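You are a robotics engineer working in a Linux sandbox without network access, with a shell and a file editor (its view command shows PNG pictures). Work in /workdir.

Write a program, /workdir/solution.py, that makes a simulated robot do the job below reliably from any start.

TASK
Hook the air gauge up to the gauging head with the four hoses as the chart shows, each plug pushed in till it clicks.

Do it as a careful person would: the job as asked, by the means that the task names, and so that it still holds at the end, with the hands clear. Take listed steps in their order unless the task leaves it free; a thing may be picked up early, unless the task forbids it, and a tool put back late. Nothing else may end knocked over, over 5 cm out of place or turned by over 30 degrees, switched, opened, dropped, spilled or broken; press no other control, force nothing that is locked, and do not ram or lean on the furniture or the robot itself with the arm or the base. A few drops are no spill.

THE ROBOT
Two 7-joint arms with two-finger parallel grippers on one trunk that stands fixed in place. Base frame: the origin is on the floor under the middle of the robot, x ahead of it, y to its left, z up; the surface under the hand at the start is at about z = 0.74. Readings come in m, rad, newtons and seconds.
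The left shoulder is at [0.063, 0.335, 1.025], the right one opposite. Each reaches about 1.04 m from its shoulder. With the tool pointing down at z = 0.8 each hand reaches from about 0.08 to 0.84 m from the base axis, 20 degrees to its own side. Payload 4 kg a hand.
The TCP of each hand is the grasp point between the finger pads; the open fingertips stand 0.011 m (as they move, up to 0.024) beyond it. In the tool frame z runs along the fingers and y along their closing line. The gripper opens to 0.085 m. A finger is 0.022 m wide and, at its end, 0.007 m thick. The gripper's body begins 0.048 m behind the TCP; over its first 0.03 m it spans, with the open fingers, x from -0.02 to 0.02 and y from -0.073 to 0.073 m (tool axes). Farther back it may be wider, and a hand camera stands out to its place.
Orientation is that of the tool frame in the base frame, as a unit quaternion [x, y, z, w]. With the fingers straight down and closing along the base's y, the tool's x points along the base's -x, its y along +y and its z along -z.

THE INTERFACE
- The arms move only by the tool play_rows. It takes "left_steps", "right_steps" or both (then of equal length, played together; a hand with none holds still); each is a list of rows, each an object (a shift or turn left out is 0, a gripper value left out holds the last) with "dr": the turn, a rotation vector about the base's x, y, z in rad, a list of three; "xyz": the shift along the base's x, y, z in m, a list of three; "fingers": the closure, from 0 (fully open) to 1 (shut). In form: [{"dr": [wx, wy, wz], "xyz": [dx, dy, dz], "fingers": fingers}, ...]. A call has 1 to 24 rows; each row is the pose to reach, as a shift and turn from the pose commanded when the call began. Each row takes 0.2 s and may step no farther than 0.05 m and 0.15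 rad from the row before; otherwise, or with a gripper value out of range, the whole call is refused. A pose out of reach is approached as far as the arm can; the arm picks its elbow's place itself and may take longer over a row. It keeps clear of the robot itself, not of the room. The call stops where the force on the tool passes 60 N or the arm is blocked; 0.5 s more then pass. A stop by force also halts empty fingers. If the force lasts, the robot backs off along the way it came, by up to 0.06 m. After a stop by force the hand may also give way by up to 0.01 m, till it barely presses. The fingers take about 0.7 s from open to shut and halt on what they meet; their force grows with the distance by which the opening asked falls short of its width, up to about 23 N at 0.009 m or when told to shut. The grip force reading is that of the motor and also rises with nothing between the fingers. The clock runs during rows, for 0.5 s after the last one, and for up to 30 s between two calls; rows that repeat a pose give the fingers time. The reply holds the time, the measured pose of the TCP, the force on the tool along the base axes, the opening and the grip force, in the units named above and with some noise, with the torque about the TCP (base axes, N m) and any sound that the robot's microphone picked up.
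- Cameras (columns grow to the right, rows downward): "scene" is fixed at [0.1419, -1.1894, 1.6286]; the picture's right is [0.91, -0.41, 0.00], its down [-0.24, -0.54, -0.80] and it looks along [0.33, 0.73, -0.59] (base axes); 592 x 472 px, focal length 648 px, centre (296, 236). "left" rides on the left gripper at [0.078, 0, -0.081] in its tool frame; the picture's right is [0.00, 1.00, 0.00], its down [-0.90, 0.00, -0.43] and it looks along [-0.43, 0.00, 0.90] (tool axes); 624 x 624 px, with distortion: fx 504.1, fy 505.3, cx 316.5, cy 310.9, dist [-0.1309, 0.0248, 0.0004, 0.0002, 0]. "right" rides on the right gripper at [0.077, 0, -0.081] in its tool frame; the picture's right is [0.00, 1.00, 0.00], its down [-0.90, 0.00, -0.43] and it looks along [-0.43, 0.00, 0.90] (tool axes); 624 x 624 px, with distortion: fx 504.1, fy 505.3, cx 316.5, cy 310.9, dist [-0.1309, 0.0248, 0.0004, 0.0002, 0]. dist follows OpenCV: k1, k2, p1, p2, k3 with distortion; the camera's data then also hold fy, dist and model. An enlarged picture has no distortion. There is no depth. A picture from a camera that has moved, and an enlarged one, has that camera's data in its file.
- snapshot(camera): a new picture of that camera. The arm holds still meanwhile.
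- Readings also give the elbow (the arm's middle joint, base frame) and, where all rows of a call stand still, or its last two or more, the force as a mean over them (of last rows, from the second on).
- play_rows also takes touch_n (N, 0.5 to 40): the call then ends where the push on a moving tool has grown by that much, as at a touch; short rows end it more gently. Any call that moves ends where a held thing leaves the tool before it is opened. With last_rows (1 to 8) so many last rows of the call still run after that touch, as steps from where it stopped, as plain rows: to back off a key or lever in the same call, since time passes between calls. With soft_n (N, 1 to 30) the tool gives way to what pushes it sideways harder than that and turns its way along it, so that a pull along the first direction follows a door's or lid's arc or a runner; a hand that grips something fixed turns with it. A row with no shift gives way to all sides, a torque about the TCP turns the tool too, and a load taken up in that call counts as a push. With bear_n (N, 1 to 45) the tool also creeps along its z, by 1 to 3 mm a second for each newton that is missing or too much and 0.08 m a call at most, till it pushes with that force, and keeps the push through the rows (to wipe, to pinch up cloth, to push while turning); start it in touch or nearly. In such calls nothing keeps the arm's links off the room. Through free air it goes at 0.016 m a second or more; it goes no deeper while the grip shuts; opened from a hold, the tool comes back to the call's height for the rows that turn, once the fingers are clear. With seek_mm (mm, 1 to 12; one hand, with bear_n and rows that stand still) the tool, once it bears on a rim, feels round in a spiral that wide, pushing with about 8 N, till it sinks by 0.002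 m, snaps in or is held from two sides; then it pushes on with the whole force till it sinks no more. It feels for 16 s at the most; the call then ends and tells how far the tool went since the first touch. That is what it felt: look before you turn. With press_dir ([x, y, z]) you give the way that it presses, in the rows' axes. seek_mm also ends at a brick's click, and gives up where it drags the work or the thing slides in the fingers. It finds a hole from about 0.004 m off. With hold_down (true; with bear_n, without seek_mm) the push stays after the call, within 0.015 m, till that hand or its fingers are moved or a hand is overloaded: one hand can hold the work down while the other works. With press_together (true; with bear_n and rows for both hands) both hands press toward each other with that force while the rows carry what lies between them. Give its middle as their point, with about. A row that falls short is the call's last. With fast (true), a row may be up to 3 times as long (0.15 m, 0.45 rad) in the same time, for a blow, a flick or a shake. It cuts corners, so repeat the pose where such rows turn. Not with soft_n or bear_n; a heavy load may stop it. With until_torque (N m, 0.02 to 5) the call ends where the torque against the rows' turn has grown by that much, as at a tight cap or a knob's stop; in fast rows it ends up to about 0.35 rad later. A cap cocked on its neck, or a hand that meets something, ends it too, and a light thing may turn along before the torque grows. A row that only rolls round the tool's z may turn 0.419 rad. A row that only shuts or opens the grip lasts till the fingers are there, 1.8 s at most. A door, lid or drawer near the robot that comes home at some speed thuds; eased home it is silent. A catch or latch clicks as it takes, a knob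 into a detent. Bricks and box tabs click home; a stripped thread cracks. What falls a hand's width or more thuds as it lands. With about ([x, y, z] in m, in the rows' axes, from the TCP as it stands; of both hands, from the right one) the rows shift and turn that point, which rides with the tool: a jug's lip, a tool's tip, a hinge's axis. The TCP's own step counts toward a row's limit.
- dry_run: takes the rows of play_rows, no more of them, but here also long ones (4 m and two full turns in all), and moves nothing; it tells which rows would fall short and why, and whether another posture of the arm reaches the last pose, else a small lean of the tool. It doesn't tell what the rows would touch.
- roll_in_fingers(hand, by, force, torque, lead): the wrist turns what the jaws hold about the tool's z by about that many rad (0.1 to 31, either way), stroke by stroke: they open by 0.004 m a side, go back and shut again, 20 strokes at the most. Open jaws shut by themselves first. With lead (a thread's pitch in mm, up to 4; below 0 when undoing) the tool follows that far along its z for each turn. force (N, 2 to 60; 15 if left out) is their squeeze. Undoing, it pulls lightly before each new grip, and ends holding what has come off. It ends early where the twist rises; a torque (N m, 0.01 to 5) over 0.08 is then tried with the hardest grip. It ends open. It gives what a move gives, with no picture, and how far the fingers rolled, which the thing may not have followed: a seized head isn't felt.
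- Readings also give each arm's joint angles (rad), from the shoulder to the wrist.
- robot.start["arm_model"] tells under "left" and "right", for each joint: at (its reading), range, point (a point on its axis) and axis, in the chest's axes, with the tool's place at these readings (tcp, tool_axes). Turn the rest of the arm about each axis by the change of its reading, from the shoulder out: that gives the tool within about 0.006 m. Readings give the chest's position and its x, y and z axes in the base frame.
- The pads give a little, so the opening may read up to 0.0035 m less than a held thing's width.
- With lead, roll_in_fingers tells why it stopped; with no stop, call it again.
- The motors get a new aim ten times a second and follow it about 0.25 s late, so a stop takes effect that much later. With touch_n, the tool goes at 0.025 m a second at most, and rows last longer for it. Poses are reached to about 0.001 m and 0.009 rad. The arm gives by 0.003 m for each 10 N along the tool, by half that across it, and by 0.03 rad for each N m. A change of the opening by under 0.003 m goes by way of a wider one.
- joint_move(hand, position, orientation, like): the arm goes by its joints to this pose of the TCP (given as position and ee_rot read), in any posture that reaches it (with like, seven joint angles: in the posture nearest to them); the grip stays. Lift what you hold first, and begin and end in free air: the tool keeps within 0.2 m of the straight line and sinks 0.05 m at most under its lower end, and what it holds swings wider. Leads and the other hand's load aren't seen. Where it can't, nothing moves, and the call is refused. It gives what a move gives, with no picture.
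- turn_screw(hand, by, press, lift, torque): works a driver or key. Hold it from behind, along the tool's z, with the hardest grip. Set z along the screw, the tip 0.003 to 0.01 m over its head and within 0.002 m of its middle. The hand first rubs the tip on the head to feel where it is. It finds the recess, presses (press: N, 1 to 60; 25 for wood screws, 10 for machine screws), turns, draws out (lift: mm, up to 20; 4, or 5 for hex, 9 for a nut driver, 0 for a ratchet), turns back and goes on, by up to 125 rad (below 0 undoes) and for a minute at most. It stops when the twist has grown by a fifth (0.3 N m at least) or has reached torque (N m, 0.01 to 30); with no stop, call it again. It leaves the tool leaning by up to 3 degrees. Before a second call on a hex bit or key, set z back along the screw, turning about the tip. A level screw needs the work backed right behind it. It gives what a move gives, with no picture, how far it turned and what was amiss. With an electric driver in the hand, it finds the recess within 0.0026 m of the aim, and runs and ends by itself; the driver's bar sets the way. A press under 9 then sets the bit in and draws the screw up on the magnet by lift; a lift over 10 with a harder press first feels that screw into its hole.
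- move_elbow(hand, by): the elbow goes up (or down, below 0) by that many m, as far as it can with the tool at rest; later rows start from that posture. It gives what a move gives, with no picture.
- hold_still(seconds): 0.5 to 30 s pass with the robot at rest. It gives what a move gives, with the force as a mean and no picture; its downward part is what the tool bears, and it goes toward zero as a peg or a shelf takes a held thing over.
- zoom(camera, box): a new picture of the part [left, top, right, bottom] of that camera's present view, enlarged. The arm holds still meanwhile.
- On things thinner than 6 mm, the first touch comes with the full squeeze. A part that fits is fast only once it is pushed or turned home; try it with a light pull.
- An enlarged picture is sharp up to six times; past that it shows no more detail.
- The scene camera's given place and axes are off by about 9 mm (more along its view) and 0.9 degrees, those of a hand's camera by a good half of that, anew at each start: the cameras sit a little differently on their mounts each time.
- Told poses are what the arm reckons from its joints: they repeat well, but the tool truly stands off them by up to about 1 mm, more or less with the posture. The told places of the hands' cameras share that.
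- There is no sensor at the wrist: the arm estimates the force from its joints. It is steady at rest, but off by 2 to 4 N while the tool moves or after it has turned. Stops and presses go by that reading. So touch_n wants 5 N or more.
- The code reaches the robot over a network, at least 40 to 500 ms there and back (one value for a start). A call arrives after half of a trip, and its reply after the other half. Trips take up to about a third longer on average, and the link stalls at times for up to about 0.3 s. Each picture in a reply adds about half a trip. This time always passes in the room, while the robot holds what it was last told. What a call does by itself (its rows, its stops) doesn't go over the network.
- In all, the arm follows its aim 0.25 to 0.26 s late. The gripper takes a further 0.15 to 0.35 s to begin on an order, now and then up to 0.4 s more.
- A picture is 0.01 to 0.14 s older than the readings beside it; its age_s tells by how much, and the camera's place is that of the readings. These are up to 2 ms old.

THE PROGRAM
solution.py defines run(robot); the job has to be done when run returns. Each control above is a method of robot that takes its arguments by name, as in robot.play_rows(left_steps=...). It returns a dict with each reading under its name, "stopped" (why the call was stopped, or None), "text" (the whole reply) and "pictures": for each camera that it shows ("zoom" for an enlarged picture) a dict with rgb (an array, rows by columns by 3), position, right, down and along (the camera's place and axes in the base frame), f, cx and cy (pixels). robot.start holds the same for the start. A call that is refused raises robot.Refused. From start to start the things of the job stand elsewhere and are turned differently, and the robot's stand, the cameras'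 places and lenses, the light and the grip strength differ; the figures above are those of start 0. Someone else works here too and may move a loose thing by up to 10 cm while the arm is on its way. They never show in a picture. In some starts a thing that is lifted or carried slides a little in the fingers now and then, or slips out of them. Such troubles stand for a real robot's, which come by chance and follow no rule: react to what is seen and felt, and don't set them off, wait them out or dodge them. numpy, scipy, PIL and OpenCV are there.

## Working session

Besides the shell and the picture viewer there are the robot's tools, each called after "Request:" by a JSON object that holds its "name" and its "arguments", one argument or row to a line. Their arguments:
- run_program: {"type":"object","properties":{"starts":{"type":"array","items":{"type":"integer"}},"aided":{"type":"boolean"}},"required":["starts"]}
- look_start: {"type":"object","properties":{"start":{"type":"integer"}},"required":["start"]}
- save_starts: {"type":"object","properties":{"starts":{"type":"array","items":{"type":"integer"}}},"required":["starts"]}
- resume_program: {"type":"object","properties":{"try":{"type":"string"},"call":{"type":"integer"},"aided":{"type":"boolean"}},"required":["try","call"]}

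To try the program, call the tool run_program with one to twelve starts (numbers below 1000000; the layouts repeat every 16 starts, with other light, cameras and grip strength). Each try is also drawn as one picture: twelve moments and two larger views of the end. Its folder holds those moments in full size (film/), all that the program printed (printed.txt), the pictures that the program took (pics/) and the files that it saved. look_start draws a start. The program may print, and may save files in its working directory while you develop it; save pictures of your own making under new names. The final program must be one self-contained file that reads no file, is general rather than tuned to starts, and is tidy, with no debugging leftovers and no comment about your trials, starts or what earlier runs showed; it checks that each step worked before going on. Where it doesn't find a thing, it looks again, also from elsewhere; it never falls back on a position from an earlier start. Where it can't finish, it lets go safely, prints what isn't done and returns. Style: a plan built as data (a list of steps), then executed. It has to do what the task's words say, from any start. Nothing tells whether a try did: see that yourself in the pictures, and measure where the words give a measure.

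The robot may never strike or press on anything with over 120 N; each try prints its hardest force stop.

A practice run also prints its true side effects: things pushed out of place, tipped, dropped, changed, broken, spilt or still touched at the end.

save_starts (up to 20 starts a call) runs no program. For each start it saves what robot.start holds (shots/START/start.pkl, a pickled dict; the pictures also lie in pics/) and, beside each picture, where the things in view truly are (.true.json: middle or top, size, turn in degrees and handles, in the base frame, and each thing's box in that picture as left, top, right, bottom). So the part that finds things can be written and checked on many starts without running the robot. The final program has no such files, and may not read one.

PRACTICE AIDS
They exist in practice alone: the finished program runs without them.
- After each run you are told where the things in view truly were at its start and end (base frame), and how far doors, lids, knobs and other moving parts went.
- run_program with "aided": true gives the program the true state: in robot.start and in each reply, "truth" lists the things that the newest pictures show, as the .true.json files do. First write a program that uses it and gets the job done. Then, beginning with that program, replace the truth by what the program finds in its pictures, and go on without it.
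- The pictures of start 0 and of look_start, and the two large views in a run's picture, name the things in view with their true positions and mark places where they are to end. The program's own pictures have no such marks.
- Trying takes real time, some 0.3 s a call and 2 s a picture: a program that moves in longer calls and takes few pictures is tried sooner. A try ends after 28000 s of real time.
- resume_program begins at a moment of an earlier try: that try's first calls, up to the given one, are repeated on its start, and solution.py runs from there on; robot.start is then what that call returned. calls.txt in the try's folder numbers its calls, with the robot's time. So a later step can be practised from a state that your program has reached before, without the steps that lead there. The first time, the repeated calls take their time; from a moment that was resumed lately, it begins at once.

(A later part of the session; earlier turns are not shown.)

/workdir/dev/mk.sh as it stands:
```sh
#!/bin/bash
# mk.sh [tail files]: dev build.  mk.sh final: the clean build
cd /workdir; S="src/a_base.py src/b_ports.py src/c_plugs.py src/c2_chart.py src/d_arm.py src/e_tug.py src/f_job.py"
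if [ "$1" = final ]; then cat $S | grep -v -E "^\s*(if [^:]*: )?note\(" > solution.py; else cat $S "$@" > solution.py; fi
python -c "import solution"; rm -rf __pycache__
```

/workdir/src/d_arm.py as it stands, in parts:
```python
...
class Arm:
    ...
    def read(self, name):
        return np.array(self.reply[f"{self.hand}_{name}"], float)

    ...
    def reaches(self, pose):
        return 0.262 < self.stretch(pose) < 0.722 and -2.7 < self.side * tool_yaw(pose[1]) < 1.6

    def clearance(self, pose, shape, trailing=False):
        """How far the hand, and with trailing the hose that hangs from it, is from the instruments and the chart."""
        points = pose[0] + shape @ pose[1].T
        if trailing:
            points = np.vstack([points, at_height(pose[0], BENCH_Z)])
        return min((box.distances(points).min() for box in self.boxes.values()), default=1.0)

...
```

```bash
cd /workdir; cat src/c_plugs.py src/c2_chart.py
```

```text
def likeness(rgb, colour):
    """How much each pixel looks like that colour, from 0 to 1."""
    hue, saturation, value = hue_and_saturation(rgb)
    off = np.abs((hue - HUES[colour] + 180) % 360 - 180)
    return (np.clip((16 - off) / 6, 0, 1) * np.clip((saturation - 0.27) / 0.16, 0, 1)
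            * np.clip((value - 14) / 12, 0, 1))


class Plug:
    """A plug's pose: the middle of its body, and axes (toward the tip, sideways, up) as columns."""

    def __init__(self, colour, centre, axes, held=False):
        self.colour, self.centre, self.axes, self.held = colour, np.asarray(centre, float), axes, held
        self.agreement = 0.0  # the share of its outline that the picture bore out

    @property
    def axis(self):
        return self.axes[:, 0]

    @property
    def yaw(self):
        return yaw_of(self.axis)

    def place(self, points):
        return self.centre + np.asarray(points) @ self.axes.T

    def moved(self, x):
        """Shifted along, sideways and up, then yawed and pitched by x."""
        return Plug(self.colour, self.place(x[:3]), self.axes @ Rot.from_euler("ZY", x[3:5]).as_matrix(), self.held)

    def carried(self, shift, turn):
        return Plug(self.colour, shift + turn @ self.centre, turn @ self.axes, self.held)


def level_plug(colour, centre, yaw):
    return Plug(colour, centre, Rot.from_euler("z", yaw).as_matrix())


def probe_scores(view, colour, centres, axes):
    """For many poses at once: how well the colours round each agree with a plug's, up to 1."""
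    toward = view.at - centres
    toward -= axes * np.sum(toward * axes, 1, keepdims=True)
    toward /= np.linalg.norm(toward, axis=1, keepdims=True)
    frames = np.stack([axes, np.cross(toward, axes), toward], 1)
    seen = {}
    for name, points in PROBES.items():
        rgb = view.sample(view.project(centres[:, None] + np.array(points) / 1000 @ frames))
        seen[name] = likeness(rgb, "brass" if name == "brass" else colour).mean(1)
    return (0.4 * seen["body"] + 0.3 * seen["brass"] + 0.3 * seen["hose"]) * seen["body"] \
        - 0.5 * seen["beside"] - 0.2 * seen["ahead"]


def outline(view, plug):
    """Points of the plug's visible edges (plug frame), their outward picture normals, and which are brass."""
    turn = np.linspace(0, 2 * np.pi, 48, endpoint=False)
    camera_along = (view.at - plug.centre) @ plug.axis
    nearest_first = sorted(PLUG_PARTS, key=lambda p: max(p[1][0][0] - camera_along, camera_along - p[1][-1][0]))
    scale = view.scale(plug.centre)
    covers, points, normals, brass = [], [], [], []
    for material, profile in nearest_first:
        model = np.vstack([np.c_[np.full(len(turn), s), r * np.cos(turn), r * np.sin(turn)] for s, r in profile])
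        pixels = view.project(plug.place(model)).astype(np.float32)
        hull = cv2.convexHull(pixels, returnPoints=False).ravel()
        loop = np.r_[hull, hull[0]]
        run = np.r_[0, np.cumsum(np.linalg.norm(np.diff(pixels[loop], axis=0), axis=1))]
        for at in np.arange(0, run[-1], 0.0008 * scale) if material != "hose" else ():
            k = np.searchsorted(run, at, "right") - 1
            a, b, part = loop[k], loop[k + 1], (at - run[k]) / (run[k + 1] - run[k])
            pixel, point = pixels[a] + part * (pixels[b] - pixels[a]), model[a] + part * (model[b] - model[a])
            padded = plug.held and abs(point[1]) > 0.006 and -0.011 < point[0] < 0.010
            if not padded and all(cv2.pointPolygonTest(c, pixel.tolist(), True) < -0.0004 * scale for c in covers):
                normal = unit((pixels[b] - pixels[a])[::-1] * [1, -1])
                points.append(point)
                normals.append(normal * np.sign(normal @ (pixel - pixels[hull].mean(0))))
                brass.append(material == "brass")
        covers.append(pixels[hull])
    return np.array(points), np.array(normals), np.array(brass)


def find_edges(view, plug, reach):
    """Looks along each outline normal, up to reach (m), for the edge where the part's colour ends."""
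    points, normals, brass = outline(view, plug)
    pixels, scale = view.project(plug.place(points)), view.scale(plug.centre)
    step, gap = max(0.5, 0.00012 * scale), 4
    count = max(3, int(reach * scale / step))
    offsets = np.arange(-count - gap, count + gap + 1) * step
    rgb = cv2.GaussianBlur(view.sample(pixels[:, None] + offsets[:, None] * normals[:, None]), (7, 1), 1.2)
    alike = np.where(brass[:, None], likeness(rgb, "brass"), likeness(rgb, plug.colour))
    inside, outside = alike[:, :-2 * gap], alike[:, 2 * gap:]
    ends = np.clip(inside - outside, 0, 0.5) + 0.35 * np.minimum(inside, outside) * (plug.colour == "yellow")
    chroma = rgb - rgb.mean(2, keepdims=True)
    slope = np.linalg.norm(np.gradient(chroma, axis=1), axis=2)[:, gap:-gap]
    rows = np.arange(len(points))
    best = np.clip(np.argmax(slope * ends, 1), 1, 2 * count - 1)
    a, b, c = slope[rows, best - 1], slope[rows, best], slope[rows, best + 1]
    offset = (best - count + np.clip(0.5 * (a - c) / np.minimum(a - 2 * b + c, -1e-6), -1, 1)) * step
    found = (ends[rows, best] > 0.3) & (np.abs(offset) < (count - 0.5) * step)
    return points[found], normals[found], (pixels + offset[:, None] * normals)[found], step, len(points)


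def fit_plug(view, guess, slack):
    """Refines a plug's pose on its edges. slack: how far each of Plug.moved's numbers may be off."""
    x = np.zeros(6)
    for reach in (0.002, 0.0015, 0.001, 0.0008, 0.0006):
        points, normals, pixels, step, total = find_edges(view, guess.moved(x), reach)

        def misfit(y):
            across = np.sum((view.project(guess.moved(y).place(points)) - pixels) * normals, 1)
            return np.r_[(across - EDGE_INSET - y[5]) / step, y / np.r_[slack, 0.2]]

        def loss(z):
            robust = np.arange(len(z)) < len(points)
            return np.where(robust, [np.log1p(z), 1 / (1 + z), -1 / (1 + z) ** 2], [z, 1 + 0 * z, 0 * z])

        fit = least_squares(misfit, x, x_scale=[1e-3] * 3 + [0.05] * 2 + [1], loss=loss, f_scale=reach / 0.0005)
        x = fit.x
    plug = guess.moved(x)
    plug.agreement = np.sum(np.abs(fit.fun[:len(points)]) < 2) / total
    return plug


def held_plug(view, expected):
    """The plug between the fingers, wherever it has slid from where it is expected."""
    shifts = np.array(list(product(np.arange(-14, 14.1, 0.7), [-0.7, 0, 0.7], np.arange(-4, 7, 2)))) / 1000
    margin, rough = 0.0006 * view.scale(expected.centre), []
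    for pitch in np.radians(np.arange(-24, 37, 4)):
        plug = expected.moved(np.array([0, 0, 0, 0, pitch]))
        points, normals, brass = outline(view, plug)
        pixels = view.project(plug.place(points) + (shifts @ expected.axes.T)[:, None])
        inside, outside = (np.where(brass, likeness(rgb, "brass"), likeness(rgb, plug.colour))
                           for rgb in (view.sample(pixels - margin * normals), view.sample(pixels + margin * normals)))
        scores = (inside - outside).mean(1)
        rough.append((scores.max(), expected.moved(np.r_[shifts[np.argmax(scores)], 0, pitch])))
    guesses = [expected] + [plug for _, plug in sorted(rough, key=lambda r: -r[0])[:3]]
    plugs = [fit_plug(view, guess, [0.005, 0.002, 0.003, 0.01, 0.1]) for guess in guesses]
    return max(plugs, key=lambda plug: plug.agreement)


def thick_spots(view, colour, middle, half):
    """Places up to half (mm) from the middle, on its level, where that colour shows too wide for a hose."""
    plan = view.patch(middle, heading(0), heading(np.pi / 2), (half, half), 0.001)
    width = cv2.distanceTransform(np.uint8(likeness(cv2.GaussianBlur(plan, (0, 0), 0.8), colour) > 0.5), cv2.DIST_L2, 5)
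    count, labels, stats, middles = cv2.connectedComponentsWithStats(np.uint8(width > 4.6))
    spots = []
    for label in range(1, count):
        area = stats[label, cv2.CC_STAT_AREA]
        if 12 < area < 1500:
            spots.append(middles[label])
        if 180 < area < 1500:
            spots += list(7 * np.argwhere(labels[::7, ::7] == label)[:, ::-1])
    return [middle + np.r_[spot - half, 0] / 1000 for spot in spots]


def lying_plugs(view, colour, near=None):
    """Plugs of that colour that lie on or just over the bench: anywhere in the view, or near that place."""
    middle, half = (view.at + [0.15, 0, 0], 420) if near is None else (near, 130)
    yaws, along, aside = (grid.ravel() for grid in np.meshgrid(
        np.radians(np.arange(0, 360, 6)), np.arange(-10, 11, 2) / 1000, np.arange(-3, 4, 1.5) / 1000))
    axes = np.c_[np.cos(yaws), np.sin(yaws), 0 * yaws]
    shifts = along[:, None] * axes + aside[:, None] * np.cross(UP, axes)
    rough = []
    for spot in thick_spots(view, colour, at_height(middle, BENCH_Z + PLUG_RADIUS), half):
        scores = probe_scores(view, colour, spot + shifts, axes)
        best = np.argmax(scores)
        if scores[best] > 0.45:
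            ties = (scores > scores[best] - 0.02) & (axes @ axes[best] > 0.9)
            rough.append((scores[best], level_plug(colour, spot + shifts[ties].mean(0), yaw_of(axes[ties].mean(0)))))
    plugs = [fit_plug(view, guess.moved(np.r_[ahead, np.zeros(4)]), [0.01, 0.01, 0.001, 0.1, 0.02])
             for guess in best_apart(rough, 0.007) for ahead in (0, 0.004)]
    return best_apart([(plug.agreement, plug) for plug in plugs], 0.011)


def best_apart(scored, distance):
    """Of (score, plug) pairs the plugs, the best first, without those that are within that distance of a better one."""
    plugs = []
    for _, plug in sorted(scored, key=lambda pair: -pair[0]):
        if all(np.linalg.norm(plug.centre - better.centre) > distance for better in plugs):
            plugs.append(plug)
    return plugs


def port_state(view, colour, box, index):
    """What is in the port ("home" or "loose": a plug of that colour; "empty"; None: unclear), and that plug."""
    home = level_plug(colour, box.port(index) - SHOULDER * box.inward, box.yaw)
    plug = max((fit_plug(view, home.moved(np.r_[-out, np.zeros(4)]), [0.005, 0.001, 0.0005, 0.02, 0.02])
                for out in (0, 0.003, 0.006, 0.009)), key=lambda p: p.agreement)
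    along, aside, up = home.axes.T @ (plug.centre - home.centre)
    note('port', colour, box.name, index, round(-along, 4), round(aside, 4), round(up, 4), round(plug.agreement, 2))
    if plug.agreement > 0.55 and np.hypot(aside, up) < 0.004:
        return "home" if along > -0.003 else "loose", plug
    return None if locate_ring(view, box, index, reach=0.005) is None else "empty", None


def colour_at(views, points, colour):
    return np.max([likeness(view.sample(view.project(points)), colour) for view in views], 0)


def clutter_at(views, points):
    """Whether any hose or plug shows at each of the points."""
    return np.max([colour_at(views, points, colour) for colour in COLOURS], 0) > 0.5


def follow_hose(views, plug, count=28):
    """Points on the hose, a centimetre apart, from the plug's end on."""
    points, yaw = [at_height(plug.place([-0.026, 0, 0]), BENCH_Z + HOSE_RADIUS)], plug.yaw + np.pi
    turns = np.radians(np.arange(-36, 37, 2))
    while len(points) < count:
        ways = np.array([heading(yaw + turn) for turn in turns])
        feelers = points[-1] + ways[:, None, None] * np.arange(0.006, 0.021, 0.002)[:, None, None] \
            + np.cross(UP, ways)[:, None, None] * np.array([[-0.0018], [0], [0.0018]])
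        scores = colour_at(views, feelers, plug.colour).mean((1, 2)) + 0.4 * clutter_at(views, feelers).mean((1, 2))
        best = np.argmax(scores - 0.3 * turns ** 2)
        if scores[best] < 0.3:
            break
        yaw += turns[best]
        points.append(points[-1] + 0.01 * heading(yaw))
    return np.array(points)


def lying_over(views, plug):
    """The colours of the hoses that cross over this plug's half of its own hose."""
    hose = follow_hose(views, plug)
    points = np.linspace(hose[:-1], hose[1:], 8).reshape(-1, 3) if len(hose) > 1 else hose
    hidden = colour_at(views, points, plug.colour) < 0.3
    return {c for c in COLOURS if c != plug.colour and np.sum(hidden & (colour_at(views, points, c) > 0.7)) >= 2}


def bench_grid(step):
    x, y = np.meshgrid(np.arange(0.15, 0.9, step), np.arange(-0.7, 0.7, step))
    return np.stack([x, y, np.full_like(x, BENCH_Z)], -1)


def hose_end(views, colour, boxes, start):
    """A stand-in for a plug that does not show: it lies where its hose ends, followed from near start. Or None."""
    grid = bench_grid(0.003)
    hose = np.zeros(grid.shape[:2], bool)
    for view in views:
        seen = colour_at([view], grid, colour) > 0.5
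        sight_lines = np.linspace(grid[seen], view.at, 30)
        seen[seen] = np.min([box.distances(sight_lines) for box in boxes], (0, 1)) > 0.005
        hose |= seen & (cv2.blur(np.float32(seen), (13, 13)) < 0.6)
    bridged = cv2.dilate(np.uint8(hose), np.ones((5, 5)))
    _, labels, stats, _ = cv2.connectedComponentsWithStats(bridged)
    hose &= stats[labels, cv2.CC_STAT_AREA] > 150
    if not hose.any():
        return None
    distance = np.where(hose, np.linalg.norm(grid - start, axis=2), np.inf)
    reached, steps = np.uint8(distance == distance.min()), np.zeros(hose.shape)
    for _ in range(300):
        steps += 1 - reached
        reached = cv2.dilate(reached, np.ones((3, 3))) & bridged
    hose &= reached > 0
    points = grid[hose]
    near = np.linalg.norm(points[:, None] - points, axis=2) < 0.03
    outward = points - near @ points / near.sum(1, keepdims=True)
    end = np.argmax(steps[hose] * np.linalg.norm(outward, axis=1))
    return level_plug(colour, points[end] + PLUG_RADIUS * UP, yaw_of(outward[end]))


def finger_room(view, centre, yaw, radius, opening):
    """Whether fingers with that opening can come down on both sides of centre and shut on what lies there alone."""
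    aside = np.arange(radius + 0.0022, opening / 2 + 0.0085, 0.001)
    along, aside = np.meshgrid(np.arange(-0.012, 0.0121, 0.002), np.r_[-aside, aside])
    points = centre + along[..., None] * heading(yaw) + aside[..., None] * heading(yaw + np.pi / 2)
    return view.shows_clear(points).all() and clutter_at([view], points).sum() < 8


def glyph(ink):
    """The blot nearest to the patch's middle that is clear of its border, at a standard size; or None."""
    blots = np.uint8(ink > np.mean(np.percentile(ink, [20, 95])))
    count, labels, stats, spots = cv2.connectedComponentsWithStats(blots)
    size = np.array(ink.shape[::-1])
    inner = [k for k in range(1, count) if np.all(stats[k, :2] > 0) and np.all(stats[k, :2] + stats[k, 2:4] < size)
             and 0.35 < stats[k, 3] / size[1] < 0.8]
    if not inner:
        return None
    label = min(inner, key=lambda k: np.linalg.norm(spots[k] - size / 2))
    left, top, width, height = stats[label, :4]
    shape = np.float32(labels[top:top + height, left:left + width] == label)
    shape = cv2.resize(shape, (20, 28), interpolation=cv2.INTER_AREA)
    return unit(cv2.GaussianBlur(shape, (0, 0), 1).ravel() - shape.mean())


def port_labels(views, box):
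    """For each port, the label over it as each of the views shows it."""
    glyphs = [[glyph(view.patch(box.port(i) + LABEL_HEIGHT * UP, -box.leftward, -UP, (36, 38), 0.0005).min(2))
               for view in views] for i in range(4)]
    return [[g for g in seen if g is not None] for seen in glyphs]


def chart_bar(image, colour):
    """The left and right end of that colour's bar on white paper, or None."""
    _, saturation, value = hue_and_saturation(image)
    paper = (saturation < 0.25) & (value > 0.7 * np.percentile(value, 97))
    count, labels, stats, _ = cv2.connectedComponentsWithStats(np.uint8(likeness(image, colour) > 0.5))
    for label in 1 + np.argsort(-stats[1:, cv2.CC_STAT_AREA])[:6]:
        part = np.uint8(labels == label)
        points = np.argwhere(part)[:, ::-1]
        if len(points) < 150:
            break
        spread, axes = np.linalg.eigh(np.cov(points.T))
        round_it = cv2.dilate(part, np.ones((9, 9))) > cv2.dilate(part, np.ones((5, 5)))
        slender, solid = 64 * spread[0] < spread[1] < 1600 * spread[0], len(points) ** 2 > 110 * spread.prod()
        if slender and solid and paper[round_it].mean() > 0.6:
            along = axes[:, 1] * np.sign(axes[0, 1])
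            return points.mean(0) + np.outer(np.percentile((points - points.mean(0)) @ along, [0.3, 99.7]), along)
    return None


def read_chart(view, labels):
    """Each colour's port on the gauge and on the head, and the chart's stand; or None if it isn't all legible."""
    half, across, down = 330, -view.axes[:, 0] / view.focal[0], -view.axes[:, 1] / view.focal[0]
    image = view.patch(view.at + view.axes[:, 2], across, down, (half, half), 1.0)
    bars = {colour: chart_bar(image, colour) for colour in COLOURS}
    if any(bar is None for bar in bars.values()):
        return None
    rows = sorted(COLOURS, key=lambda colour: bars[colour][:, 1].mean())
    sheet = np.array([(BAR_LENGTH * end, row) for row in range(4) for end in (0, 1)], float)
    to_image = cv2.findHomography(sheet, np.vstack([bars[colour] for colour in rows]))[0]
    square = np.stack(np.meshgrid(*[np.linspace(-0.4, 0.4, 64)] * 2), -1)
    chart = {colour: {} for colour in rows}
    for name, column in (("gauge", -CIRCLE_RADIUS), ("head", BAR_LENGTH + CIRCLE_RADIUS)):
        circles = [view.sample(cv2.perspectiveTransform(square + (column, row), to_image), image) for row in range(4)]
        marks = [glyph(-circle.max(2)) for circle in circles]
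        if any(mark is None for mark in marks):
            return None
        match = np.array([[max((mark @ label for label in seen), default=0) for seen in labels[name]]
                          for mark in marks])
        for row, port in zip(*linear_sum_assignment(-match)):
            if match[row, port] < 0.8 or port != np.argmax(match[row]):
                return None
            chart[rows[row]][name] = int(port)
    foot = cv2.perspectiveTransform(np.array([[(0, SHEET_FOOT), (BAR_LENGTH, SHEET_FOOT)]]), to_image)[0]
    left, right = view.on_level(view.project(view.at + view.axes[:, 2] + (foot - half) @ [across, down]), BENCH_Z)
    return chart, Box("chart", (left + right) / 2, yaw_of(left - right) - np.pi / 2)
```

```bash
cd /workdir; cat src/d_arm.py src/e_tug.py
```

```text
def between(poses, step):
    """The way through the poses in even steps, without the first. A pose is (TCP position, tool axes)."""
    way = []
    for (p0, a0), (p1, a1) in zip(poses, poses[1:]):
        turn = Rot.from_matrix(a1 @ a0.T).as_rotvec()
        count = int(np.ceil(max(np.linalg.norm(p1 - p0) / step, np.linalg.norm(turn) / 0.12)))
        way += [(p0 + (p1 - p0) * (k + 1) / count, Rot.from_rotvec(turn * (k + 1) / count).as_matrix() @ a0)
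                for k in range(count)]
    return way


def raised(pose, by):
    return pose[0] + by * UP, pose[1]


def tool_yaw(axes):
    return yaw_of(np.cross(axes[:, 1], UP))


def aimed_at(target, axes, distance):
    """The pose with those axes in which the hand camera has the target in the middle of its picture."""
    return target - axes @ (CAMERA_AT + distance * CAMERA_ALONG), axes


def on_bench(point, yaw, lean):
    """The pose in which the fingertips touch the bench on both sides of that point."""
    axes = tool_axes(yaw, lean)
    height = BENCH_Z + FINGERTIP * np.cos(lean) + PAD_HALF * np.sin(lean)
    return at_height(point - HELD_AT[2] * axes[:, 2], height), axes


def pad_place(plug, shift=0.0):
    """Where on a plug the middle of the pads belongs, or that much nearer to its tip."""
    return plug.place([HELD_AT[0] + shift, 0, 0])


def usual_hold(colour):
    """A plug as it is meant to sit in the fingers, in the tool frame."""
    return Plug(colour, HELD_AT, tool_axes(0, LEAN).T, held=True)


def at_port(box, port, held, out, roll):
    """The pose that holds the plug in line with the port, so far out from home."""
    axes = tool_axes(box.yaw, LEAN, roll)
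    axes = Rot.align_vectors([box.inward], [axes @ held.axis])[0].as_matrix() @ axes
    return port - (SHOULDER + out) * box.inward - axes @ held.centre, axes


def hand_shape(opening):
    """Points on the outside of the fingers, the camera and the wrist, in the tool frame."""
    z = np.arange(0.024, -0.075, -0.007)
    knuckle = opening / 2 + 0.032
    half_x = np.where(z > -0.013, PAD_HALF, 0.02)
    half_y = np.interp(-z, [-0.024, 0.028, 0.05], [opening / 2 + 0.007, knuckle, max(0.067, knuckle)])
    fingers = [np.c_[x * half_x, y * half_y, z] for x in (-1, 1) for y in np.linspace(-1, 1, 9)]
    wrist = [0.05 * heading(turn) - back * UP
             for turn in np.arange(0, 6.28, 0.4) for back in np.arange(0.075, 0.37, 0.03)]
    camera = [CAMERA_AT + corner for corner in product((-0.03, 0.03), (-0.03, 0, 0.03), (-0.08, -0.03, 0.03))]
    return np.vstack(fingers + wrist + camera + [(-0.056, y, -0.1) for y in (-0.02, 0.02)])


class Arm:
    """One arm with its hand camera, and the instruments where that camera found them."""

    def __init__(self, robot, hand):
        self.robot, self.hand, self.side, self.reply = robot, hand, SIDE[hand], robot.start
        self.shoulder = np.array([0.063, 0.335 * self.side, 1.025])
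        self.rest = np.array([0.42, 0.55 * self.side, 1.05]), tool_axes(0, 0.35)
        self.mount, self.gain, self.boxes = np.zeros(6), None, {}
        self.put_down_at = None  # while it holds something: a pose on the bench where it can let go of it

    # Sensing

    def read(self, name):
        return np.array(self.reply[f"{self.hand}_{name}"], float)

    @property
    def pose(self):
        return self.read("position"), Rot.from_quat(self.read("ee_rot")).as_matrix()

    def is_at(self, pose):
        position, axes = self.pose
        return np.linalg.norm(position - pose[0]) < 0.006 and Rot.from_matrix(axes @ pose[1].T).magnitude() < 0.04

    def holds(self, radius):
        return -0.0038 < self.read("opening") - 2 * radius < 0.002 and self.read("grip_force") > 8

    def heard_click(self):
        return any(word in (self.reply.get("heard") or "") for word in ("snap", "click"))

    def look(self):
        picture = self.robot.snapshot(camera=self.hand)["pictures"][self.hand]
        if self.gain is None:
            self.gain = grey_gain(picture["rgb"])
        return View(picture, self.mount, self.gain)

    def look_from(self, pose):
        """The view from that pose, or None if the hand can't get there."""
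        return self.look() if self.fits(pose, self.read("opening"), 0.015) and self.travel(pose) else None

    def look_at_fingertips(self):
        picture = self.robot.zoom(camera=self.hand, box=[187, 300, 447, 560])["pictures"]["zoom"]
        return View(picture, self.mount, self.gain)

    # Where it can go

    def stretch(self, pose):
        return np.linalg.norm(pose[0] - WRIST * pose[1][:, 2] - self.shoulder)

    def reaches(self, pose):
        return 0.262 < self.stretch(pose) < 0.722 and -2.7 < self.side * tool_yaw(pose[1]) < 1.6

    def clearance(self, pose, shape, trailing=False):
        """How far the hand, and with trailing the hose that hangs from it, is from the instruments and the chart."""
        points = pose[0] + shape @ pose[1].T
        if trailing:
            points = np.vstack([points, at_height(pose[0], BENCH_Z)])
        return min((box.distances(points).min() for box in self.boxes.values()), default=1.0)

    def fits(self, pose, opening, margin=0.004):
        return self.reaches(pose) and self.clearance(pose, hand_shape(opening)) > margin

    def roll_for(self, link, held):
        """The roll about the held plug with which it can push it home in the link's port, or None."""
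        box, shape, costs = self.boxes[link.box], hand_shape(OPENING), {}
        for roll in np.arange(-0.6, 0.61, 0.05):
            home, waiting = (at_port(box, box.port(link.index), held, out, roll) for out in (0, STANDOFF + 0.014))
            room = self.clearance(home, shape)
            if self.reaches(home) and self.reaches(waiting) and room > 0.0025:
                costs[roll] = abs(roll) + 12 * max(0, self.stretch(home) - 0.67) + 60 * max(0, 0.008 - room)
        return min(costs, key=costs.get, default=None)

    def route(self, goal, trailing):
        """The shortest way to the goal that is in reach and clear: up, along (maybe before the instruments), down."""
        start, shape = self.pose, hand_shape(self.read("opening"))
        first, last = (raised(pose, max(0, CARRY_Z - pose[0][2])) for pose in (start, goal))
        margin = min(0.025, *(self.clearance(pose, shape, trailing) - 0.002 for pose in (start, goal)))
        lane = min((box.port(i)[0] for box in self.boxes.values() for i in (0, 3)), default=0.5) - 0.09

        def detours(position, axes):
            return [[]] + [[(np.array([lane, position[1] + out * self.side, position[2]]),
                             tool_axes(tool_yaw(axes) / 2))] for out in (0, 0.1)]

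        ways = [between([start, first, *a, *b, last, goal], 0.04) for a, b in product(detours(*first), detours(*last))]
        for way in sorted(ways, key=len):
            if (all(map(self.reaches, way)) or not self.reaches(start)) and all(
                    self.clearance(pose, shape, trailing) > margin for pose in way):
                return way
        return None

    # Moving

    def play(self, rows, **options):
        self.reply = self.robot.play_rows(**{f"{self.hand}_steps": rows}, **options)

    def open_to(self, width):
        self.play([{"fingers": float(np.clip(1 - width / FULL_OPENING, 0, 1))}])

    def shift(self, direction, distances, **options):
        """Goes along a line, by these distances from the pose last commanded."""
        self.play([{"xyz": (direction * distance).tolist()} for distance in distances], **options)

    def press(self, force, axes):
        """Corrects its aim toward pushing with that force and no other, and toward those tool axes."""
        shift = (force + self.read("ft_force")) / STIFFNESS
        turn = 0.7 * Rot.from_matrix(axes @ self.pose[1].T).as_rotvec()
        self.play([{"xyz": shift.tolist(), "dr": turn.tolist()}] * 3)

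    def follow(self, way):
        position, axes = self.pose
        self.play([{"xyz": (p - position).tolist(), "dr": Rot.from_matrix(a @ axes.T).as_rotvec().tolist()}
                   for p, a in way])
        return not self.reply["stopped"] and self.is_at(way[-1]) and np.linalg.norm(self.read("ft_force")) < 14

    def go(self, *poses, step=0.02):
        """Goes straight through the poses and comes to rest. Tells whether it got there."""
        way = between([self.pose, *poses], step) + [poses[-1]] * 2
        return all(self.follow(way[first:first + 24]) for first in range(0, len(way), 24))

    def keep_elbow_out(self):
        position, axes = self.pose
        line = unit(position - WRIST * axes[:, 2] - self.shoulder)
        top = unit(UP - line * line[2])
        up, out = np.array([top, self.side * np.cross(top, line)]) @ (self.read("elbow") - self.shoulder)
        if out > 0 and abs(np.arctan2(out, up) - ELBOW_OUT) > 0.25:
            rise = top[2] * (np.hypot(up, out) * np.cos(ELBOW_OUT) - up)
            self.reply = self.robot.move_elbow(hand=self.hand, by=float(rise))

    def travel(self, goal, trailing=False):
        """Goes to the goal round what stands on the bench. Tells whether it got there."""
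        way = self.route(goal, trailing) if self.reaches(goal) else None
        if way is None:
            note('EV no route', self.hand, goal[0].round(3))
            return False
        for first in range(0, len(way), 6):
            if self.pose[0][2] > CARRY_Z - 0.04:
                self.keep_elbow_out()
            if not self.follow(way[first:first + 6] + ([goal] * 2 if first + 6 >= len(way) else [])):
                note('EV travel failed', self.hand, goal[0].round(3), self.read('ft_force'))
                return False
        return True

    def come_down(self, pose):
        """From over the pose, feels its way down. Tells whether it touched the bench and nothing higher."""
        for _ in range(2):
            depth = self.pose[0][2] - pose[0][2]
            free = np.linspace(0, depth - 0.012, 15)[1:] if depth > 0.016 else []
            self.shift(-UP, np.r_[free, np.linspace(max(depth - 0.010, 0.002), depth + 0.006, 9)], touch_n=8)
            if self.pose[0][2] < pose[0][2] + 0.003:
                self.shift(UP, [0.001])
                return True
        return False

    def grip(self, pose, opening, radius):
        """From over the pose, comes down and shuts on a thing of that radius. If it gets none, it goes up again."""
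        self.open_to(opening)
        if self.go(raised(pose, self.pose[0][2] - pose[0][2])) and self.come_down(pose):
            self.open_to(0)
            note('grip', self.pose[0][2] - pose[0][2], self.read('opening'), self.read('grip_force'))
            if self.holds(radius):
                self.put_down_at = pose
                return True
        note('grip failed', self.pose[0][2] - pose[0][2])
        self.let_go(opening)
        return False

    def let_go(self, opening=OPENING):
        """Opens the fingers and draws them back."""
        self.open_to(opening)
        self.put_down_at = None
        position, axes = self.pose
        self.go((position - 0.045 * axes[:, 2], axes))

    def put_down(self):
        """Lays what it may still hold on the bench, and lets go."""
        if self.put_down_at is not None:
            if self.read("opening") > 0.002:
                self.travel(raised(self.put_down_at, 0.04), trailing=True)
                self.come_down(raised(self.put_down_at, 0.002))
            self.let_go()

    def park(self):
        """Goes aside, where it is out of the other arm's way, and makes sure of its posture."""
        if not self.is_at(self.rest) and not self.travel(self.rest):
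            position, axes = self.pose
            self.go((at_height(position, max(position[2], 1.1)), axes), self.rest, step=0.04)
        if np.abs(self.read("joint angles") - POSTURE).max() > 1.0:
            self.reply = self.robot.joint_move(hand=self.hand, position=self.rest[0].tolist(), like=POSTURE,
                                               orientation=Rot.from_matrix(self.rest[1]).as_quat().tolist())
        if not self.is_at(self.rest):
            raise Trouble(f"the {self.hand} arm did not get out of the way")


def free_opening(arm, view, point, yaw, lean, radius):
    """The widest opening with which the fingers can come down round a thing of that radius there, or None."""
    return next((opening for opening in OPENINGS if opening > 2 * radius + 0.005
                 and arm.fits(on_bench(point, yaw, lean), opening)
                 and finger_room(view, point, yaw, radius, opening)), None)


def tug_grips(arm, view, plug, hose):
    """Free grips on the plug or on its hose, the nearest to the plug first."""
    places = [(0, plug.place([along, 0, 0]), plug.yaw, PLUG_RADIUS)
              for along in (0, 0.009, -0.009, 0.018, -0.018) if plug.agreement > 0.5]
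    places += [(k, hose[k], yaw_of(hose[k - 1] - hose[k + 1]), HOSE_RADIUS) for k in range(2, len(hose) - 1)
               if colour_at([view], hose[k - 1:k + 2], plug.colour).min() > 0.5]
    grips = []
    for k, point, yaw, radius in places:
        yaw = np.arctan(np.tan(yaw))
        opening = free_opening(arm, view, point, yaw, 0, max(radius, 0.004))
        if opening:
            grips.append(Grip(k, point, yaw, opening, radius))
    return grips


def dragged(chain, by):
    """Where a limp chain of points comes to lie when its last point is drawn by that shift."""
    chain = np.array(chain)
    lengths = np.linalg.norm(np.diff(chain, axis=0), axis=1)
    for _ in range(12):
        chain[-1] += by / 12
        for k in reversed(range(len(lengths))):
            chain[k] = chain[k + 1] + lengths[k] * unit(chain[k] - chain[k + 1])
    return chain


def clutter_map(view, moving):
    """Points of the bench where a hose or plug shows, except round those points."""
    grid = bench_grid(0.004)
    points = grid[clutter_at([view], grid)]
    return points[np.linalg.norm(points[:, None] - moving, axis=2).min(1) > 0.015]


def openness(takers, view, clutter, plug):
    """Up to 1: how freely one of those arms could take the plug if it lay there."""
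    pose, shape = on_bench(pad_place(plug), plug.yaw, LEAN), hand_shape(OPENING)
    reach = max((min(arm.clearance(pose, shape) / 0.03, (1.75 - arm.side * plug.yaw) / 0.8)
                 for arm in takers if arm.reaches(pose)), default=0.0)
    room = np.linalg.norm(clutter - plug.centre, axis=1).min(initial=1.0) / 0.045
    edge = min(plug.centre[0] - SAFE_X, SAFE_Y - abs(plug.centre[1])) / 0.07
    return min(reach, room, edge, 1.0 if view.shows_clear(plug.centre) else 0.7)


def plan_tug(arm, takers, view, plug, anchor, spent):
    """A grip, and the pose to draw it to, so that the plug comes to lie where a taker gets at it; or None.

    anchor: where the hose's other end is plugged in, if it is. spent: places not to be gripped again."""
    hose = follow_hose([view], plug)
    body = np.array([at_height(plug.place([along, 0, 0]), hose[0, 2]) for along in (0.025, 0.012, 0, -0.012)])
    grips = [grip for grip in tug_grips(arm, view, plug, hose)
             if all(np.linalg.norm(grip.point - place) > 0.025 for place in spent)]
    options = []
    for grip in grips[:7:3]:
        clutter = clutter_map(view, np.vstack([body, hose[:grip.rank + 12]]))
        start = on_bench(grip.point, grip.yaw, 0)
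        for way, length in product(np.arange(0, 6.28, np.pi / 6), (0.05, 0.09, 0.14, 0.2)):
            by = length * heading(way)
            goal = grip.point + by
            taut = anchor is not None and np.linalg.norm(goal - anchor) > HOSE_LENGTH - 0.08 - 0.01 * grip.rank
            if taut or goal[0] < min(SAFE_X, grip.point[0]):
                continue
            limp = dragged(np.vstack([body[2], hose[:grip.rank + 1]]), by)
            if_limp = openness(takers, view, clutter, level_plug(plug.colour, limp[0], yaw_of(limp[0] - limp[1])))
            snags = np.linalg.norm(clutter[:, None] - np.linspace(grip.point, goal, 12)[2:], axis=2) < 0.012
            for turn in (0, -0.7, 0.7, -1.4, 1.4) if grip.rank < 4 else (0, -0.7, 0.7):
                end = on_bench(goal, grip.yaw + turn, 0)
                if all(arm.fits(pose, grip.opening) for pose in between([start, end], 0.05)):
                    spin = Rot.from_euler("z", turn).as_matrix()
                    if_stiff = openness(takers, view, clutter, plug.carried(goal - spin @ grip.point, spin))
                    outlook = [if_stiff] if grip.rank < 4 else [if_stiff, if_limp]
                    cost = 1.5 * length + 0.25 * abs(turn) + 0.04 * grip.rank + 0.3 * snags.any()
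                    options.append((2 * np.mean(outlook) + min(outlook) - cost, grip, end))
    best = max(options, key=lambda option: option[0], default=None)
    note('tug', len(hose), [g.rank for g in grips], plug.centre.round(3), round(plug.yaw, 2), best and (round(best[0], 2), best[1].rank, best[1].point.round(3), (best[2][0] - best[1].point).round(3)[:2], round(tool_yaw(best[2][1]) - best[1].yaw, 2)))
    return best and best[1:]
```

```bash
cd /workdir; cat src/f_job.py
```

```text
class Job:
    """What is known about the bench, and the actions that the plan is made of."""

    def __init__(self, robot):
        self.arms = [Arm(robot, hand) for hand in SIDE]
        self.labels = {name: [[], [], [], []] for name in PORT_NAMES}
        self.chart, self.links = {}, []
        self.home, self.loose = set(), {}  # links whose plug is clicked home; plugs that sit loose in a link's port
        self.last_seen = {}

    def use(self, arm):
        """Clears the bench for this arm."""
        for other in self.arms:
            if other is not arm:
                other.park()
        return arm

    def nearest_first(self, arms, point):
        return sorted(arms, key=lambda arm: -arm.side * point[1])

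    def port_of(self, link):
        return self.arms[0].boxes[link.box].port(link.index)

    def takers(self, link):
        """The arms that can push a plug into the link's port."""
        return [arm for arm in self.arms if arm.roll_for(link, usual_hold(link.colour)) is not None]

    def open_links(self):
        return [link for link in self.links if link not in self.home]

    # Getting to know the bench

    def get_ready(self, arm):
        position, axes = arm.pose
        arm.go((np.array([arm.rest[0][0], position[1], max(position[2], 1.1)]), axes), arm.rest, step=0.04)
        arm.park()

    def survey(self, arm):
        """Finds both instruments, and calibrates the hand camera on their ports."""
        views, found = [], {}
        for x, y, lean in OVERVIEWS:
            view = self.use(arm).look_from((np.array([x, y * arm.side, 0.98]), tool_axes(0, lean)))
            if view:
                views.append(view)
                found = {**find_boxes(view), **found}
                arm.boxes.update(found)
            if len(found) == 2:
                break
        else:
            raise Trouble("the gauge and the head were not both found")
        gap = (found["gauge"].port(3) + found["head"].port(0)) / 2
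        near = max(found.values(), key=lambda box: arm.side * box.middle[1]).middle
        for distance in (0.26, 0.31):
            for target, angles in [(gap, angles) for angles in CALIBRATION_ANGLES] + [(near, (0, 0.25, 0))]:
                pose = aimed_at(target + 0.015 * UP, tool_axes(*angles), distance)
                if arm.fits(pose, FULL_OPENING, 0.03) and arm.travel(pose):
                    views.append(arm.look())
            for _ in range(2):
                arm.mount, found, spread = adjust(views, found, arm.mount)
            arm.boxes.update(found)
            note('survey', len(views), arm.mount, spread, {n: (b.middle, round(b.yaw, 3)) for n, b in found.items()})
            if spread < 0.0015:
                break
        else:
            raise Trouble("the hand camera could not be calibrated")
        for name, box in found.items():
            self.labels[name] = [old + new for old, new in zip(self.labels[name], port_labels(views, box))]

    def study_chart(self):
        for arm, (y, yaw, lean) in product(self.arms[::-1], CHART_VIEWS):
            view = self.use(arm).look_from((np.array([0.45, y * arm.side, 1.05]), tool_axes(yaw * arm.side, lean)))
            reading = view and read_chart(view, self.labels)
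            note('chart', reading and (reading[0], reading[1].middle))
            if reading:
                self.chart = reading[0]
                for each in self.arms:
                    each.boxes["chart"] = reading[1]
                return
        raise Trouble("the chart could not be read")

    def look_out(self, arm, lookout):
        x, y, yaw, lean = lookout
        return self.use(arm).look_from((np.array([x, y * arm.side, 1.03]), tool_axes(yaw * arm.side, lean)))

    def order_hoses(self):
        """Hoses that lie on others come first, then those before the ports; each with its nearer port first."""
        over, seen = {colour: set() for colour in COLOURS}, {colour: [] for colour in COLOURS}
        for arm in self.arms[::-1]:
            views = [view for view in (self.look_out(arm, lookout) for lookout in LOOKOUTS[:3]) if view]
            for view, colour in product(views, COLOURS):
                for plug in self.free_plugs(view, colour, SURE):
                    over[colour] |= lying_over(views, plug)
                    seen[colour].append(plug.centre)
        front = (self.arms[0].boxes["gauge"].middle + self.arms[0].boxes["head"].middle) / 2 - [0.15, 0, 0]
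        self.last_seen = {colour: min(seen[colour], key=lambda p: abs(p[1]), default=front) for colour in COLOURS}
        left = sorted(COLOURS, key=lambda colour: np.linalg.norm(self.last_seen[colour] - front))
        note('order', over, self.last_seen)
        while left:
            colour = min(left, key=lambda c: len(over[c].intersection(left)))
            left.remove(colour)
            self.links += sorted((Link(colour, *port) for port in self.chart[colour].items()),
                                 key=lambda link: abs((self.port_of(link) - self.last_seen[colour])[1]))

    # Taking a plug

    def anchor(self, colour):
        """The middle of a plug of that colour that is in its port, or None."""
        return next((self.port_of(link) - SHOULDER * self.arms[0].boxes[link.box].inward
                     for link in [*self.home, *self.loose] if link.colour == colour), None)

    def free_plugs(self, view, colour, least, near=None):
        """The plugs of that colour that the view shows with that agreement, without one that is in its port."""
        anchor = self.anchor(colour)
        return [plug for plug in lying_plugs(view, colour, near) if plug.agreement > least and (
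            anchor is None
            or np.linalg.norm(view.project(anchor) - view.project(plug.centre)) > 0.015 * view.scale(anchor))]

    def find(self, colour):
        """Free plugs of that colour: looks where one was last seen, then all over the bench, then along the hose."""
        hint, views = self.last_seen[colour], []

        def rank(place):
            arm, lookout = place
            distance = np.hypot(lookout[0] + 0.08 - hint[0], lookout[1] * arm.side - hint[1])
            return arm.side * hint[1] < 0, lookout in MORE_LOOKOUTS, distance

        for arm, lookout in sorted(product(self.arms, LOOKOUTS + MORE_LOOKOUTS), key=rank):
            view = self.look_out(arm, lookout)
            if view:
                views.append(view)
                plugs = self.free_plugs(view, colour, 0.45)
                note('find', arm.hand, lookout, [(p.centre.round(3), round(p.yaw, 2), round(p.agreement, 2)) for p in plugs])
                if any(plug.agreement > SURE for plug in plugs):
                    return plugs
        anchor = self.anchor(colour)
        end = hose_end(views, colour, self.arms[0].boxes.values(), hint if anchor is None else anchor)
        note('EV hose end', end and (end.centre.round(3), round(end.yaw, 2)))
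        if end is None:
            raise Trouble("the hose was not found")
        return [end]

    def same_plug(self, view, plug):
        """That plug in a new view, if it shows about where it was; or None."""
        plugs = self.free_plugs(view, plug.colour, 0.55, plug.centre)
        return min(plugs, key=lambda other: np.linalg.norm(other.centre - plug.centre), default=None)

    def take(self, arm, plug):
        """Looks at the plug from close by and takes it, if the fingers have room. Tells whether it holds it."""
        self.use(arm).open_to(OPENING)
        for _ in range(3):
            if not arm.travel(raised(on_bench(pad_place(plug), plug.yaw, LEAN), HOVER)):
                return False
            view = arm.look()
            before, plug = plug, self.same_plug(view, plug)
            note('hover', plug and (plug.centre.round(4), round(plug.yaw, 2), round(plug.agreement, 2)))
            if plug is None or not arm.fits(on_bench(pad_place(plug), plug.yaw, LEAN), OPENINGS[1]):
                return False
            self.last_seen[plug.colour] = plug.centre
            if np.linalg.norm(plug.centre - before.centre) < 0.012 and plug.axis @ before.axis > 0.98:
                for point in (pad_place(plug, shift) for shift in (0, -0.004, 0.002)):
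                    opening = free_opening(arm, view, point, plug.yaw, LEAN, PLUG_RADIUS)
                    if opening:
                        return arm.grip(on_bench(point, plug.yaw, LEAN), opening, PLUG_RADIUS)
                return False
            note('EV moved', (plug.centre - before.centre).round(3))
        return False

    def tug(self, link, plug, spent):
        """Draws a plug that can't be taken where it lies into the open."""
        for arm, back in product(self.nearest_first(self.arms, plug.centre), (0.0, 0.07)):
            position, axes = aimed_at(plug.centre - back * plug.axis, tool_axes(0, 0, 0.15 * arm.side), 0.34)
            pose = np.array([np.clip(position[0], 0.33, 0.68), position[1], 1.0]), axes
            view = arm.fits(pose, OPENING, 0.015) and self.use(arm).look_from(pose)
            if not view:
                continue
            plug = self.same_plug(view, plug) or plug
            plan = plan_tug(arm, self.takers(link), view, plug, self.anchor(link.colour), spent)
            if not plan:
                continue
            grip, end = plan
            start = on_bench(grip.point, grip.yaw, 0)
            spent.append(grip.point)
            arm.open_to(grip.opening)
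            if arm.travel(raised(start, HOVER)) and arm.grip(start, grip.opening, grip.radius):
                arm.go(raised(start, 0.025), raised(end, 0.025), raised(end, 0.003))
                arm.let_go(grip.opening)
                self.last_seen[link.colour] = plug.centre + end[0] - start[0]
            return

    def take_from_port(self, link):
        """Takes hold of a plug that sits loose in its port and draws it out. Gives the arm that has it, or None."""
        plug, held = self.loose.pop(link), usual_hold(link.colour)
        arm = self.use(self.nearest_first(self.takers(link), plug.centre)[0])
        box = arm.boxes[link.box]
        pose = at_port(box, plug.centre + SHOULDER * box.inward, held, 0, arm.roll_for(link, held))
        self.last_seen[link.colour] = plug.centre
        arm.open_to(OPENING)
        if arm.travel((pose[0] - 0.045 * pose[1][:, 2], pose[1])) and arm.go(pose, step=0.01):
            arm.open_to(0)
            note('EV from port', arm.read('opening'))
            if arm.holds(PLUG_RADIUS):
                arm.put_down_at = on_bench(plug.centre - 0.09 * box.inward, box.yaw, LEAN)
                arm.shift(-box.inward, np.arange(0.004, 0.033, 0.004))
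                return arm
            arm.let_go()
        return None

    def fetch(self, link):
        """Gets a plug of the link's colour into a hand that can bring it to the port, and gives that arm."""
        takers, tried, spent = self.takers(link), [], []
        if not takers:
            raise Trouble("the port is out of reach")
        arm = self.take_from_port(link) if link in self.loose else None
        if arm:
            return arm
        for _ in range(9):
            plugs = sorted(self.find(link.colour), key=lambda plug: np.linalg.norm(plug.centre - self.port_of(link)))
            chances = [(arm, plug) for plug in plugs for arm in self.nearest_first(takers, plug.centre)
                       if arm.fits(on_bench(pad_place(plug), plug.yaw, LEAN), OPENINGS[1]) and plug.agreement > 0
                       and all(np.linalg.norm(plug.centre - place) > 0.01 for place in tried)]
            if chances:
                arm, plug = chances[0]
                if self.take(arm, plug):
                    return arm
                note('take', arm.hand, 'failed')
                tried.append(plug.centre)
            else:
                self.tug(link, max(plugs, key=lambda plug: plug.agreement), spent)
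                tried.clear()
        raise Trouble("the plug could not be taken")

    # Plugging in

    def push_home(self, arm, box, port, held):
        """With the plug lined up before the port, enters and pushes straight till it clicks. Tells whether it did."""
        def out():
            position, axes = arm.pose
            return box.inward @ (port - position - axes @ held.centre) - SHOULDER

        axes = arm.pose[1]
        arm.shift(box.inward, np.arange(0.002, out() - 0.003, 0.002), touch_n=12)
        note('enter', round(out(), 4), arm.read('ft_force'), bool(arm.reply['stopped']))
        for force in PUSHES:
            if arm.heard_click() or not (-0.004 < out() < 0.0095 and arm.holds(PLUG_RADIUS)):
                break
            arm.press(force * box.inward, axes)
            note('press', force, round(out(), 4), arm.read('ft_force'), arm.reply.get('heard'))
        clicked = arm.heard_click()
        note('push', 'snap' if clicked else 'none')
        arm.press(np.zeros(3), axes)
        return clicked

    def plug_in(self, arm, link):
        """Carries the held plug to its port, pushes it in and lets go. Tells whether it clicked."""
        box, held = arm.boxes[link.box], usual_hold(link.colour)
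        port, roll, aims = box.port(link.index), arm.roll_for(link, held), list(AIMS)
        if not arm.travel(at_port(box, port, held, STANDOFF, roll), trailing=True):
            return False
        for _ in AIMS:
            if not arm.holds(PLUG_RADIUS):
                break
            (position, axes), view = arm.pose, arm.look_at_fingertips()
            seen = held_plug(view, held.carried(position, axes))
            expected, held = held, seen.carried(-axes.T @ position, axes.T)
            ring = locate_ring(view, box, link.index, size=0.0055, reach=0.006)
            port, roll = port if ring is None else ring, arm.roll_for(link, held)
            note('held', held.centre * 1000, round(np.degrees(np.arcsin((tool_axes(0, LEAN) @ held.axis)[2])), 1), round(seen.agreement, 2), None if ring is None else (ring - box.port(link.index)) * 1000, roll and round(roll, 2))
            if seen.agreement < 0.5 or roll is None or held.centre[2] > FINGERTIP + 0.001:
                break
            if np.linalg.norm(held.centre - expected.centre) < 0.005 and held.axis @ expected.axis > 0.995:
                aim = port + np.array(aims.pop(0)) @ [box.leftward, UP]
                if arm.go(at_port(box, aim, held, TIP - SHOULDER + 0.003, roll), step=0.012) \
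                        and self.push_home(arm, box, port, held):
                    arm.let_go()
                    return True
                arm.shift(-box.inward, np.arange(0.004, 0.025, 0.004))
            if not arm.go(at_port(box, port, held, STANDOFF, roll), step=0.012):
                break
        return False

    def inspect(self, arm, links, view=None):
        """Looks at the ports of these links on one instrument till it can tell what is in each, and notes that.

        Gives the links that it could not tell about."""
        box = arm.boxes[links[0].box]
        for angles in [None] * (view is not None) + PORT_ANGLES:
            if angles:
                target = np.mean([box.port(link.index) for link in links], 0) - 0.01 * box.inward
                view = self.use(arm).look_from(aimed_at(target, tool_axes(box.yaw, *angles), 0.23))
            states = {link: port_state(view, link.colour, box, link.index) for link in links if view}
            for link, (state, plug) in states.items():
                if state != 'home': note('EV port', link.colour, link.box, state)
                if state:
                    self.home.discard(link)
                    self.loose.pop(link, None)
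                    links = [other for other in links if other != link]
                if state == "home":
                    self.home.add(link)
                elif state == "loose":
                    self.loose[link] = plug
            if not links:
                break
        return links

    def connect(self, link):
        for _ in range(4):
            arm = self.fetch(link)
            if self.plug_in(arm, link):
                self.home.add(link)
                self.inspect(arm, [link], arm.look())
            else:
                arm.put_down()
                if self.inspect(arm, [link]):
                    self.relocate(link.box)
            if link in self.home:
                return
        raise Trouble("the plug did not click home")

    def relocate(self, name):
        """Surveys anew if that instrument no longer stands where it did."""
        arm = self.nearest_first(self.arms, self.arms[0].boxes[name].middle)[0]
        for x, y, lean in OVERVIEWS[:2]:
            view = self.use(arm).look_from((np.array([x, y * arm.side, 0.98]), tool_axes(0, lean)))
            box = view and find_boxes(view).get(name)
            if box and np.linalg.norm(box.middle - arm.boxes[name].middle) > 0.008:
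                note('EV relocate')
                for each in self.arms:
                    each.boxes[name] = box
                    self.survey(each)
                return

    def check_ports(self):
        for name, arm in zip(PORT_NAMES, self.arms):
            self.inspect(arm, [link for link in self.links if link.box == name])

    def clear_hands(self):
        for arm in sorted(self.arms, key=lambda arm: arm.is_at(arm.rest)):
            arm.put_down()
            arm.park()


def describe(link):
    return f"plug the {link.colour} hose into port {PORT_NAMES[link.box][link.index]} of the {link.box}"


def preparation(job):
    return ([Step(f"get the {arm.hand} arm ready", job.get_ready, [arm]) for arm in job.arms]
            + [Step(f"survey the instruments with the {arm.hand} camera", job.survey, [arm]) for arm in job.arms]
            + [Step("read the chart", job.study_chart, []), Step("choose the order", job.order_hoses, [])])


def connection(job):
    return ([Step(describe(link), job.connect, [link]) for link in job.open_links()]
            + [Step("check all ports", job.check_ports, [])])


def execute(step, robot):
    """Does the step, and tells whether it worked."""
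    note('STEP', step.words)
    try:
        step.action(*step.arguments)
        return True
    except (Trouble, robot.Refused) as trouble:
        print(f"Could not {step.words}: {trouble}.")
        return False


def run(robot):
    job = Job(robot)
    clear_hands = Step("clear the hands", job.clear_hands, [])
    prepared = all(execute(step, robot) or execute(step, robot) for step in preparation(job))
    for _ in range(ROUNDS):
        for step in connection(job) if prepared and job.open_links() else []:
            if not execute(step, robot):
                execute(clear_hands, robot)
    execute(clear_hands, robot)
    undone = [describe(link) for link in job.open_links()] if prepared else ["connect the hoses"]
    print(f"Not done: {'; '.join(undone)}." if undone else "All eight plugs are home.")
```

```bash
cd /workdir; python - <<'E'
p='src/e_tug.py'
s=open(p).read()
old="""    reach = max((min(arm.clearance(pose, shape) / 0.03, (1.75 - arm.side * plug.yaw) / 0.8)
                 for arm in takers if arm.reaches(pose)), default=0.0)
"""
new="""    reach = max((min(arm.clearance(pose, shape) / 0.03, (2.1 - abs(arm.side * plug.yaw + 0.35)) / 0.8)
                 for arm in takers if arm.reaches(pose)), default=0.0)
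"""
assert old in s
open(p,'w').write(s.replace(old,new))
E
dev/mk.sh dev/proxy.py; cat dev/proxy.py; cat dev/dig.py; df -h /workdir | tail -1; du -sh runs
```

```text
import pickle, time
np.set_printoptions(suppress=True, precision=4, linewidth=250)
class Proxy:
    def __init__(s, robot):
        s.r=robot; s.start=robot.start; s.Refused=robot.Refused; s.log=[]; s.n=0; s.lines=[]; s.t=0
    def __getattr__(s, name):
        f=getattr(s.r,name)
        def call(**kw):
            r=f(**kw); s.n+=1; s.t=r.get('t',s.t)
            s.log.append((name,kw,r))
            if r.get('stopped') and 'as much as was asked' not in r['stopped']: note('!STOP', r['stopped'][:160])
            if r.get('heard') and r['heard']!='snap': note('!heard', r['heard'])
            if 'out of reach' in r['text']: note('!short', [l for l in r['text'].split('\n') if 'out of reach' in l][0][:170])
            return r
        return call
def note(*a):
    import re
    P.lines.append('[%d %.0f] '%(P.n,P.t)+re.sub(r'array|np\.float64','',' '.join(str(x) for x in a)))
_run=run
def run(robot):
    global P
    P=Proxy(robot)
    try: _run(P)
    finally:
        open('notes.txt','w').write('\n'.join(P.lines)+'\n')
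        pickle.dump(P.log, open('log.pkl','wb'))
import sys,re,glob,numpy as np
# digest of notes: only the unusual
for d in sys.argv[1:]:
    L=open(d+'/notes.txt').read().split('\n')
    grips=[float(l.split()[-1]) for l in L if re.match(r'\[\d+ \d+\] grip [-\d]',l)]
    ev=[]
    for l in L:
        m=re.match(r'\[(\d+) (\d+)\] (.*)',l)
        if not m: continue
        n,b=m.group(1),m.group(3)
        if b.startswith('push') and 'snap' not in b: ev.append(n+':nosnap')
        elif b.startswith('!'): ev.append(n+':'+b[:70])
        elif b.startswith('tug'): ev.append(n+':tug'+('(none)' if b.endswith('None') else ''))
        elif b.startswith('grip failed'): ev.append(n+':gripfail')
        elif b.startswith('take') and 'held' not in b: ev.append(n+':'+b[5:])
        elif b.startswith('chart None'): ev.append(n+':chart?')
        elif b.startswith('inspect') and (b.endswith('None') or float(re.findall(r'\(\((-?[\d.e-]+)\)',b)[-1])>0.0017): ev.append(n+':insp '+b[12:].replace("colour=","").replace("box=","").replace("index=",""))
        elif b.startswith('enter') and b.endswith('True'): ev.append(n+':enterstop')
        elif b.startswith('EV'): ev.append(n+':'+b[3:])
    print(d[5:], 'grip %.1f'%np.median(grips) if grips else '', '; '.join(ev))
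/dev/vda        252G  3.6G   78G   5% /
2.1G	runs
```

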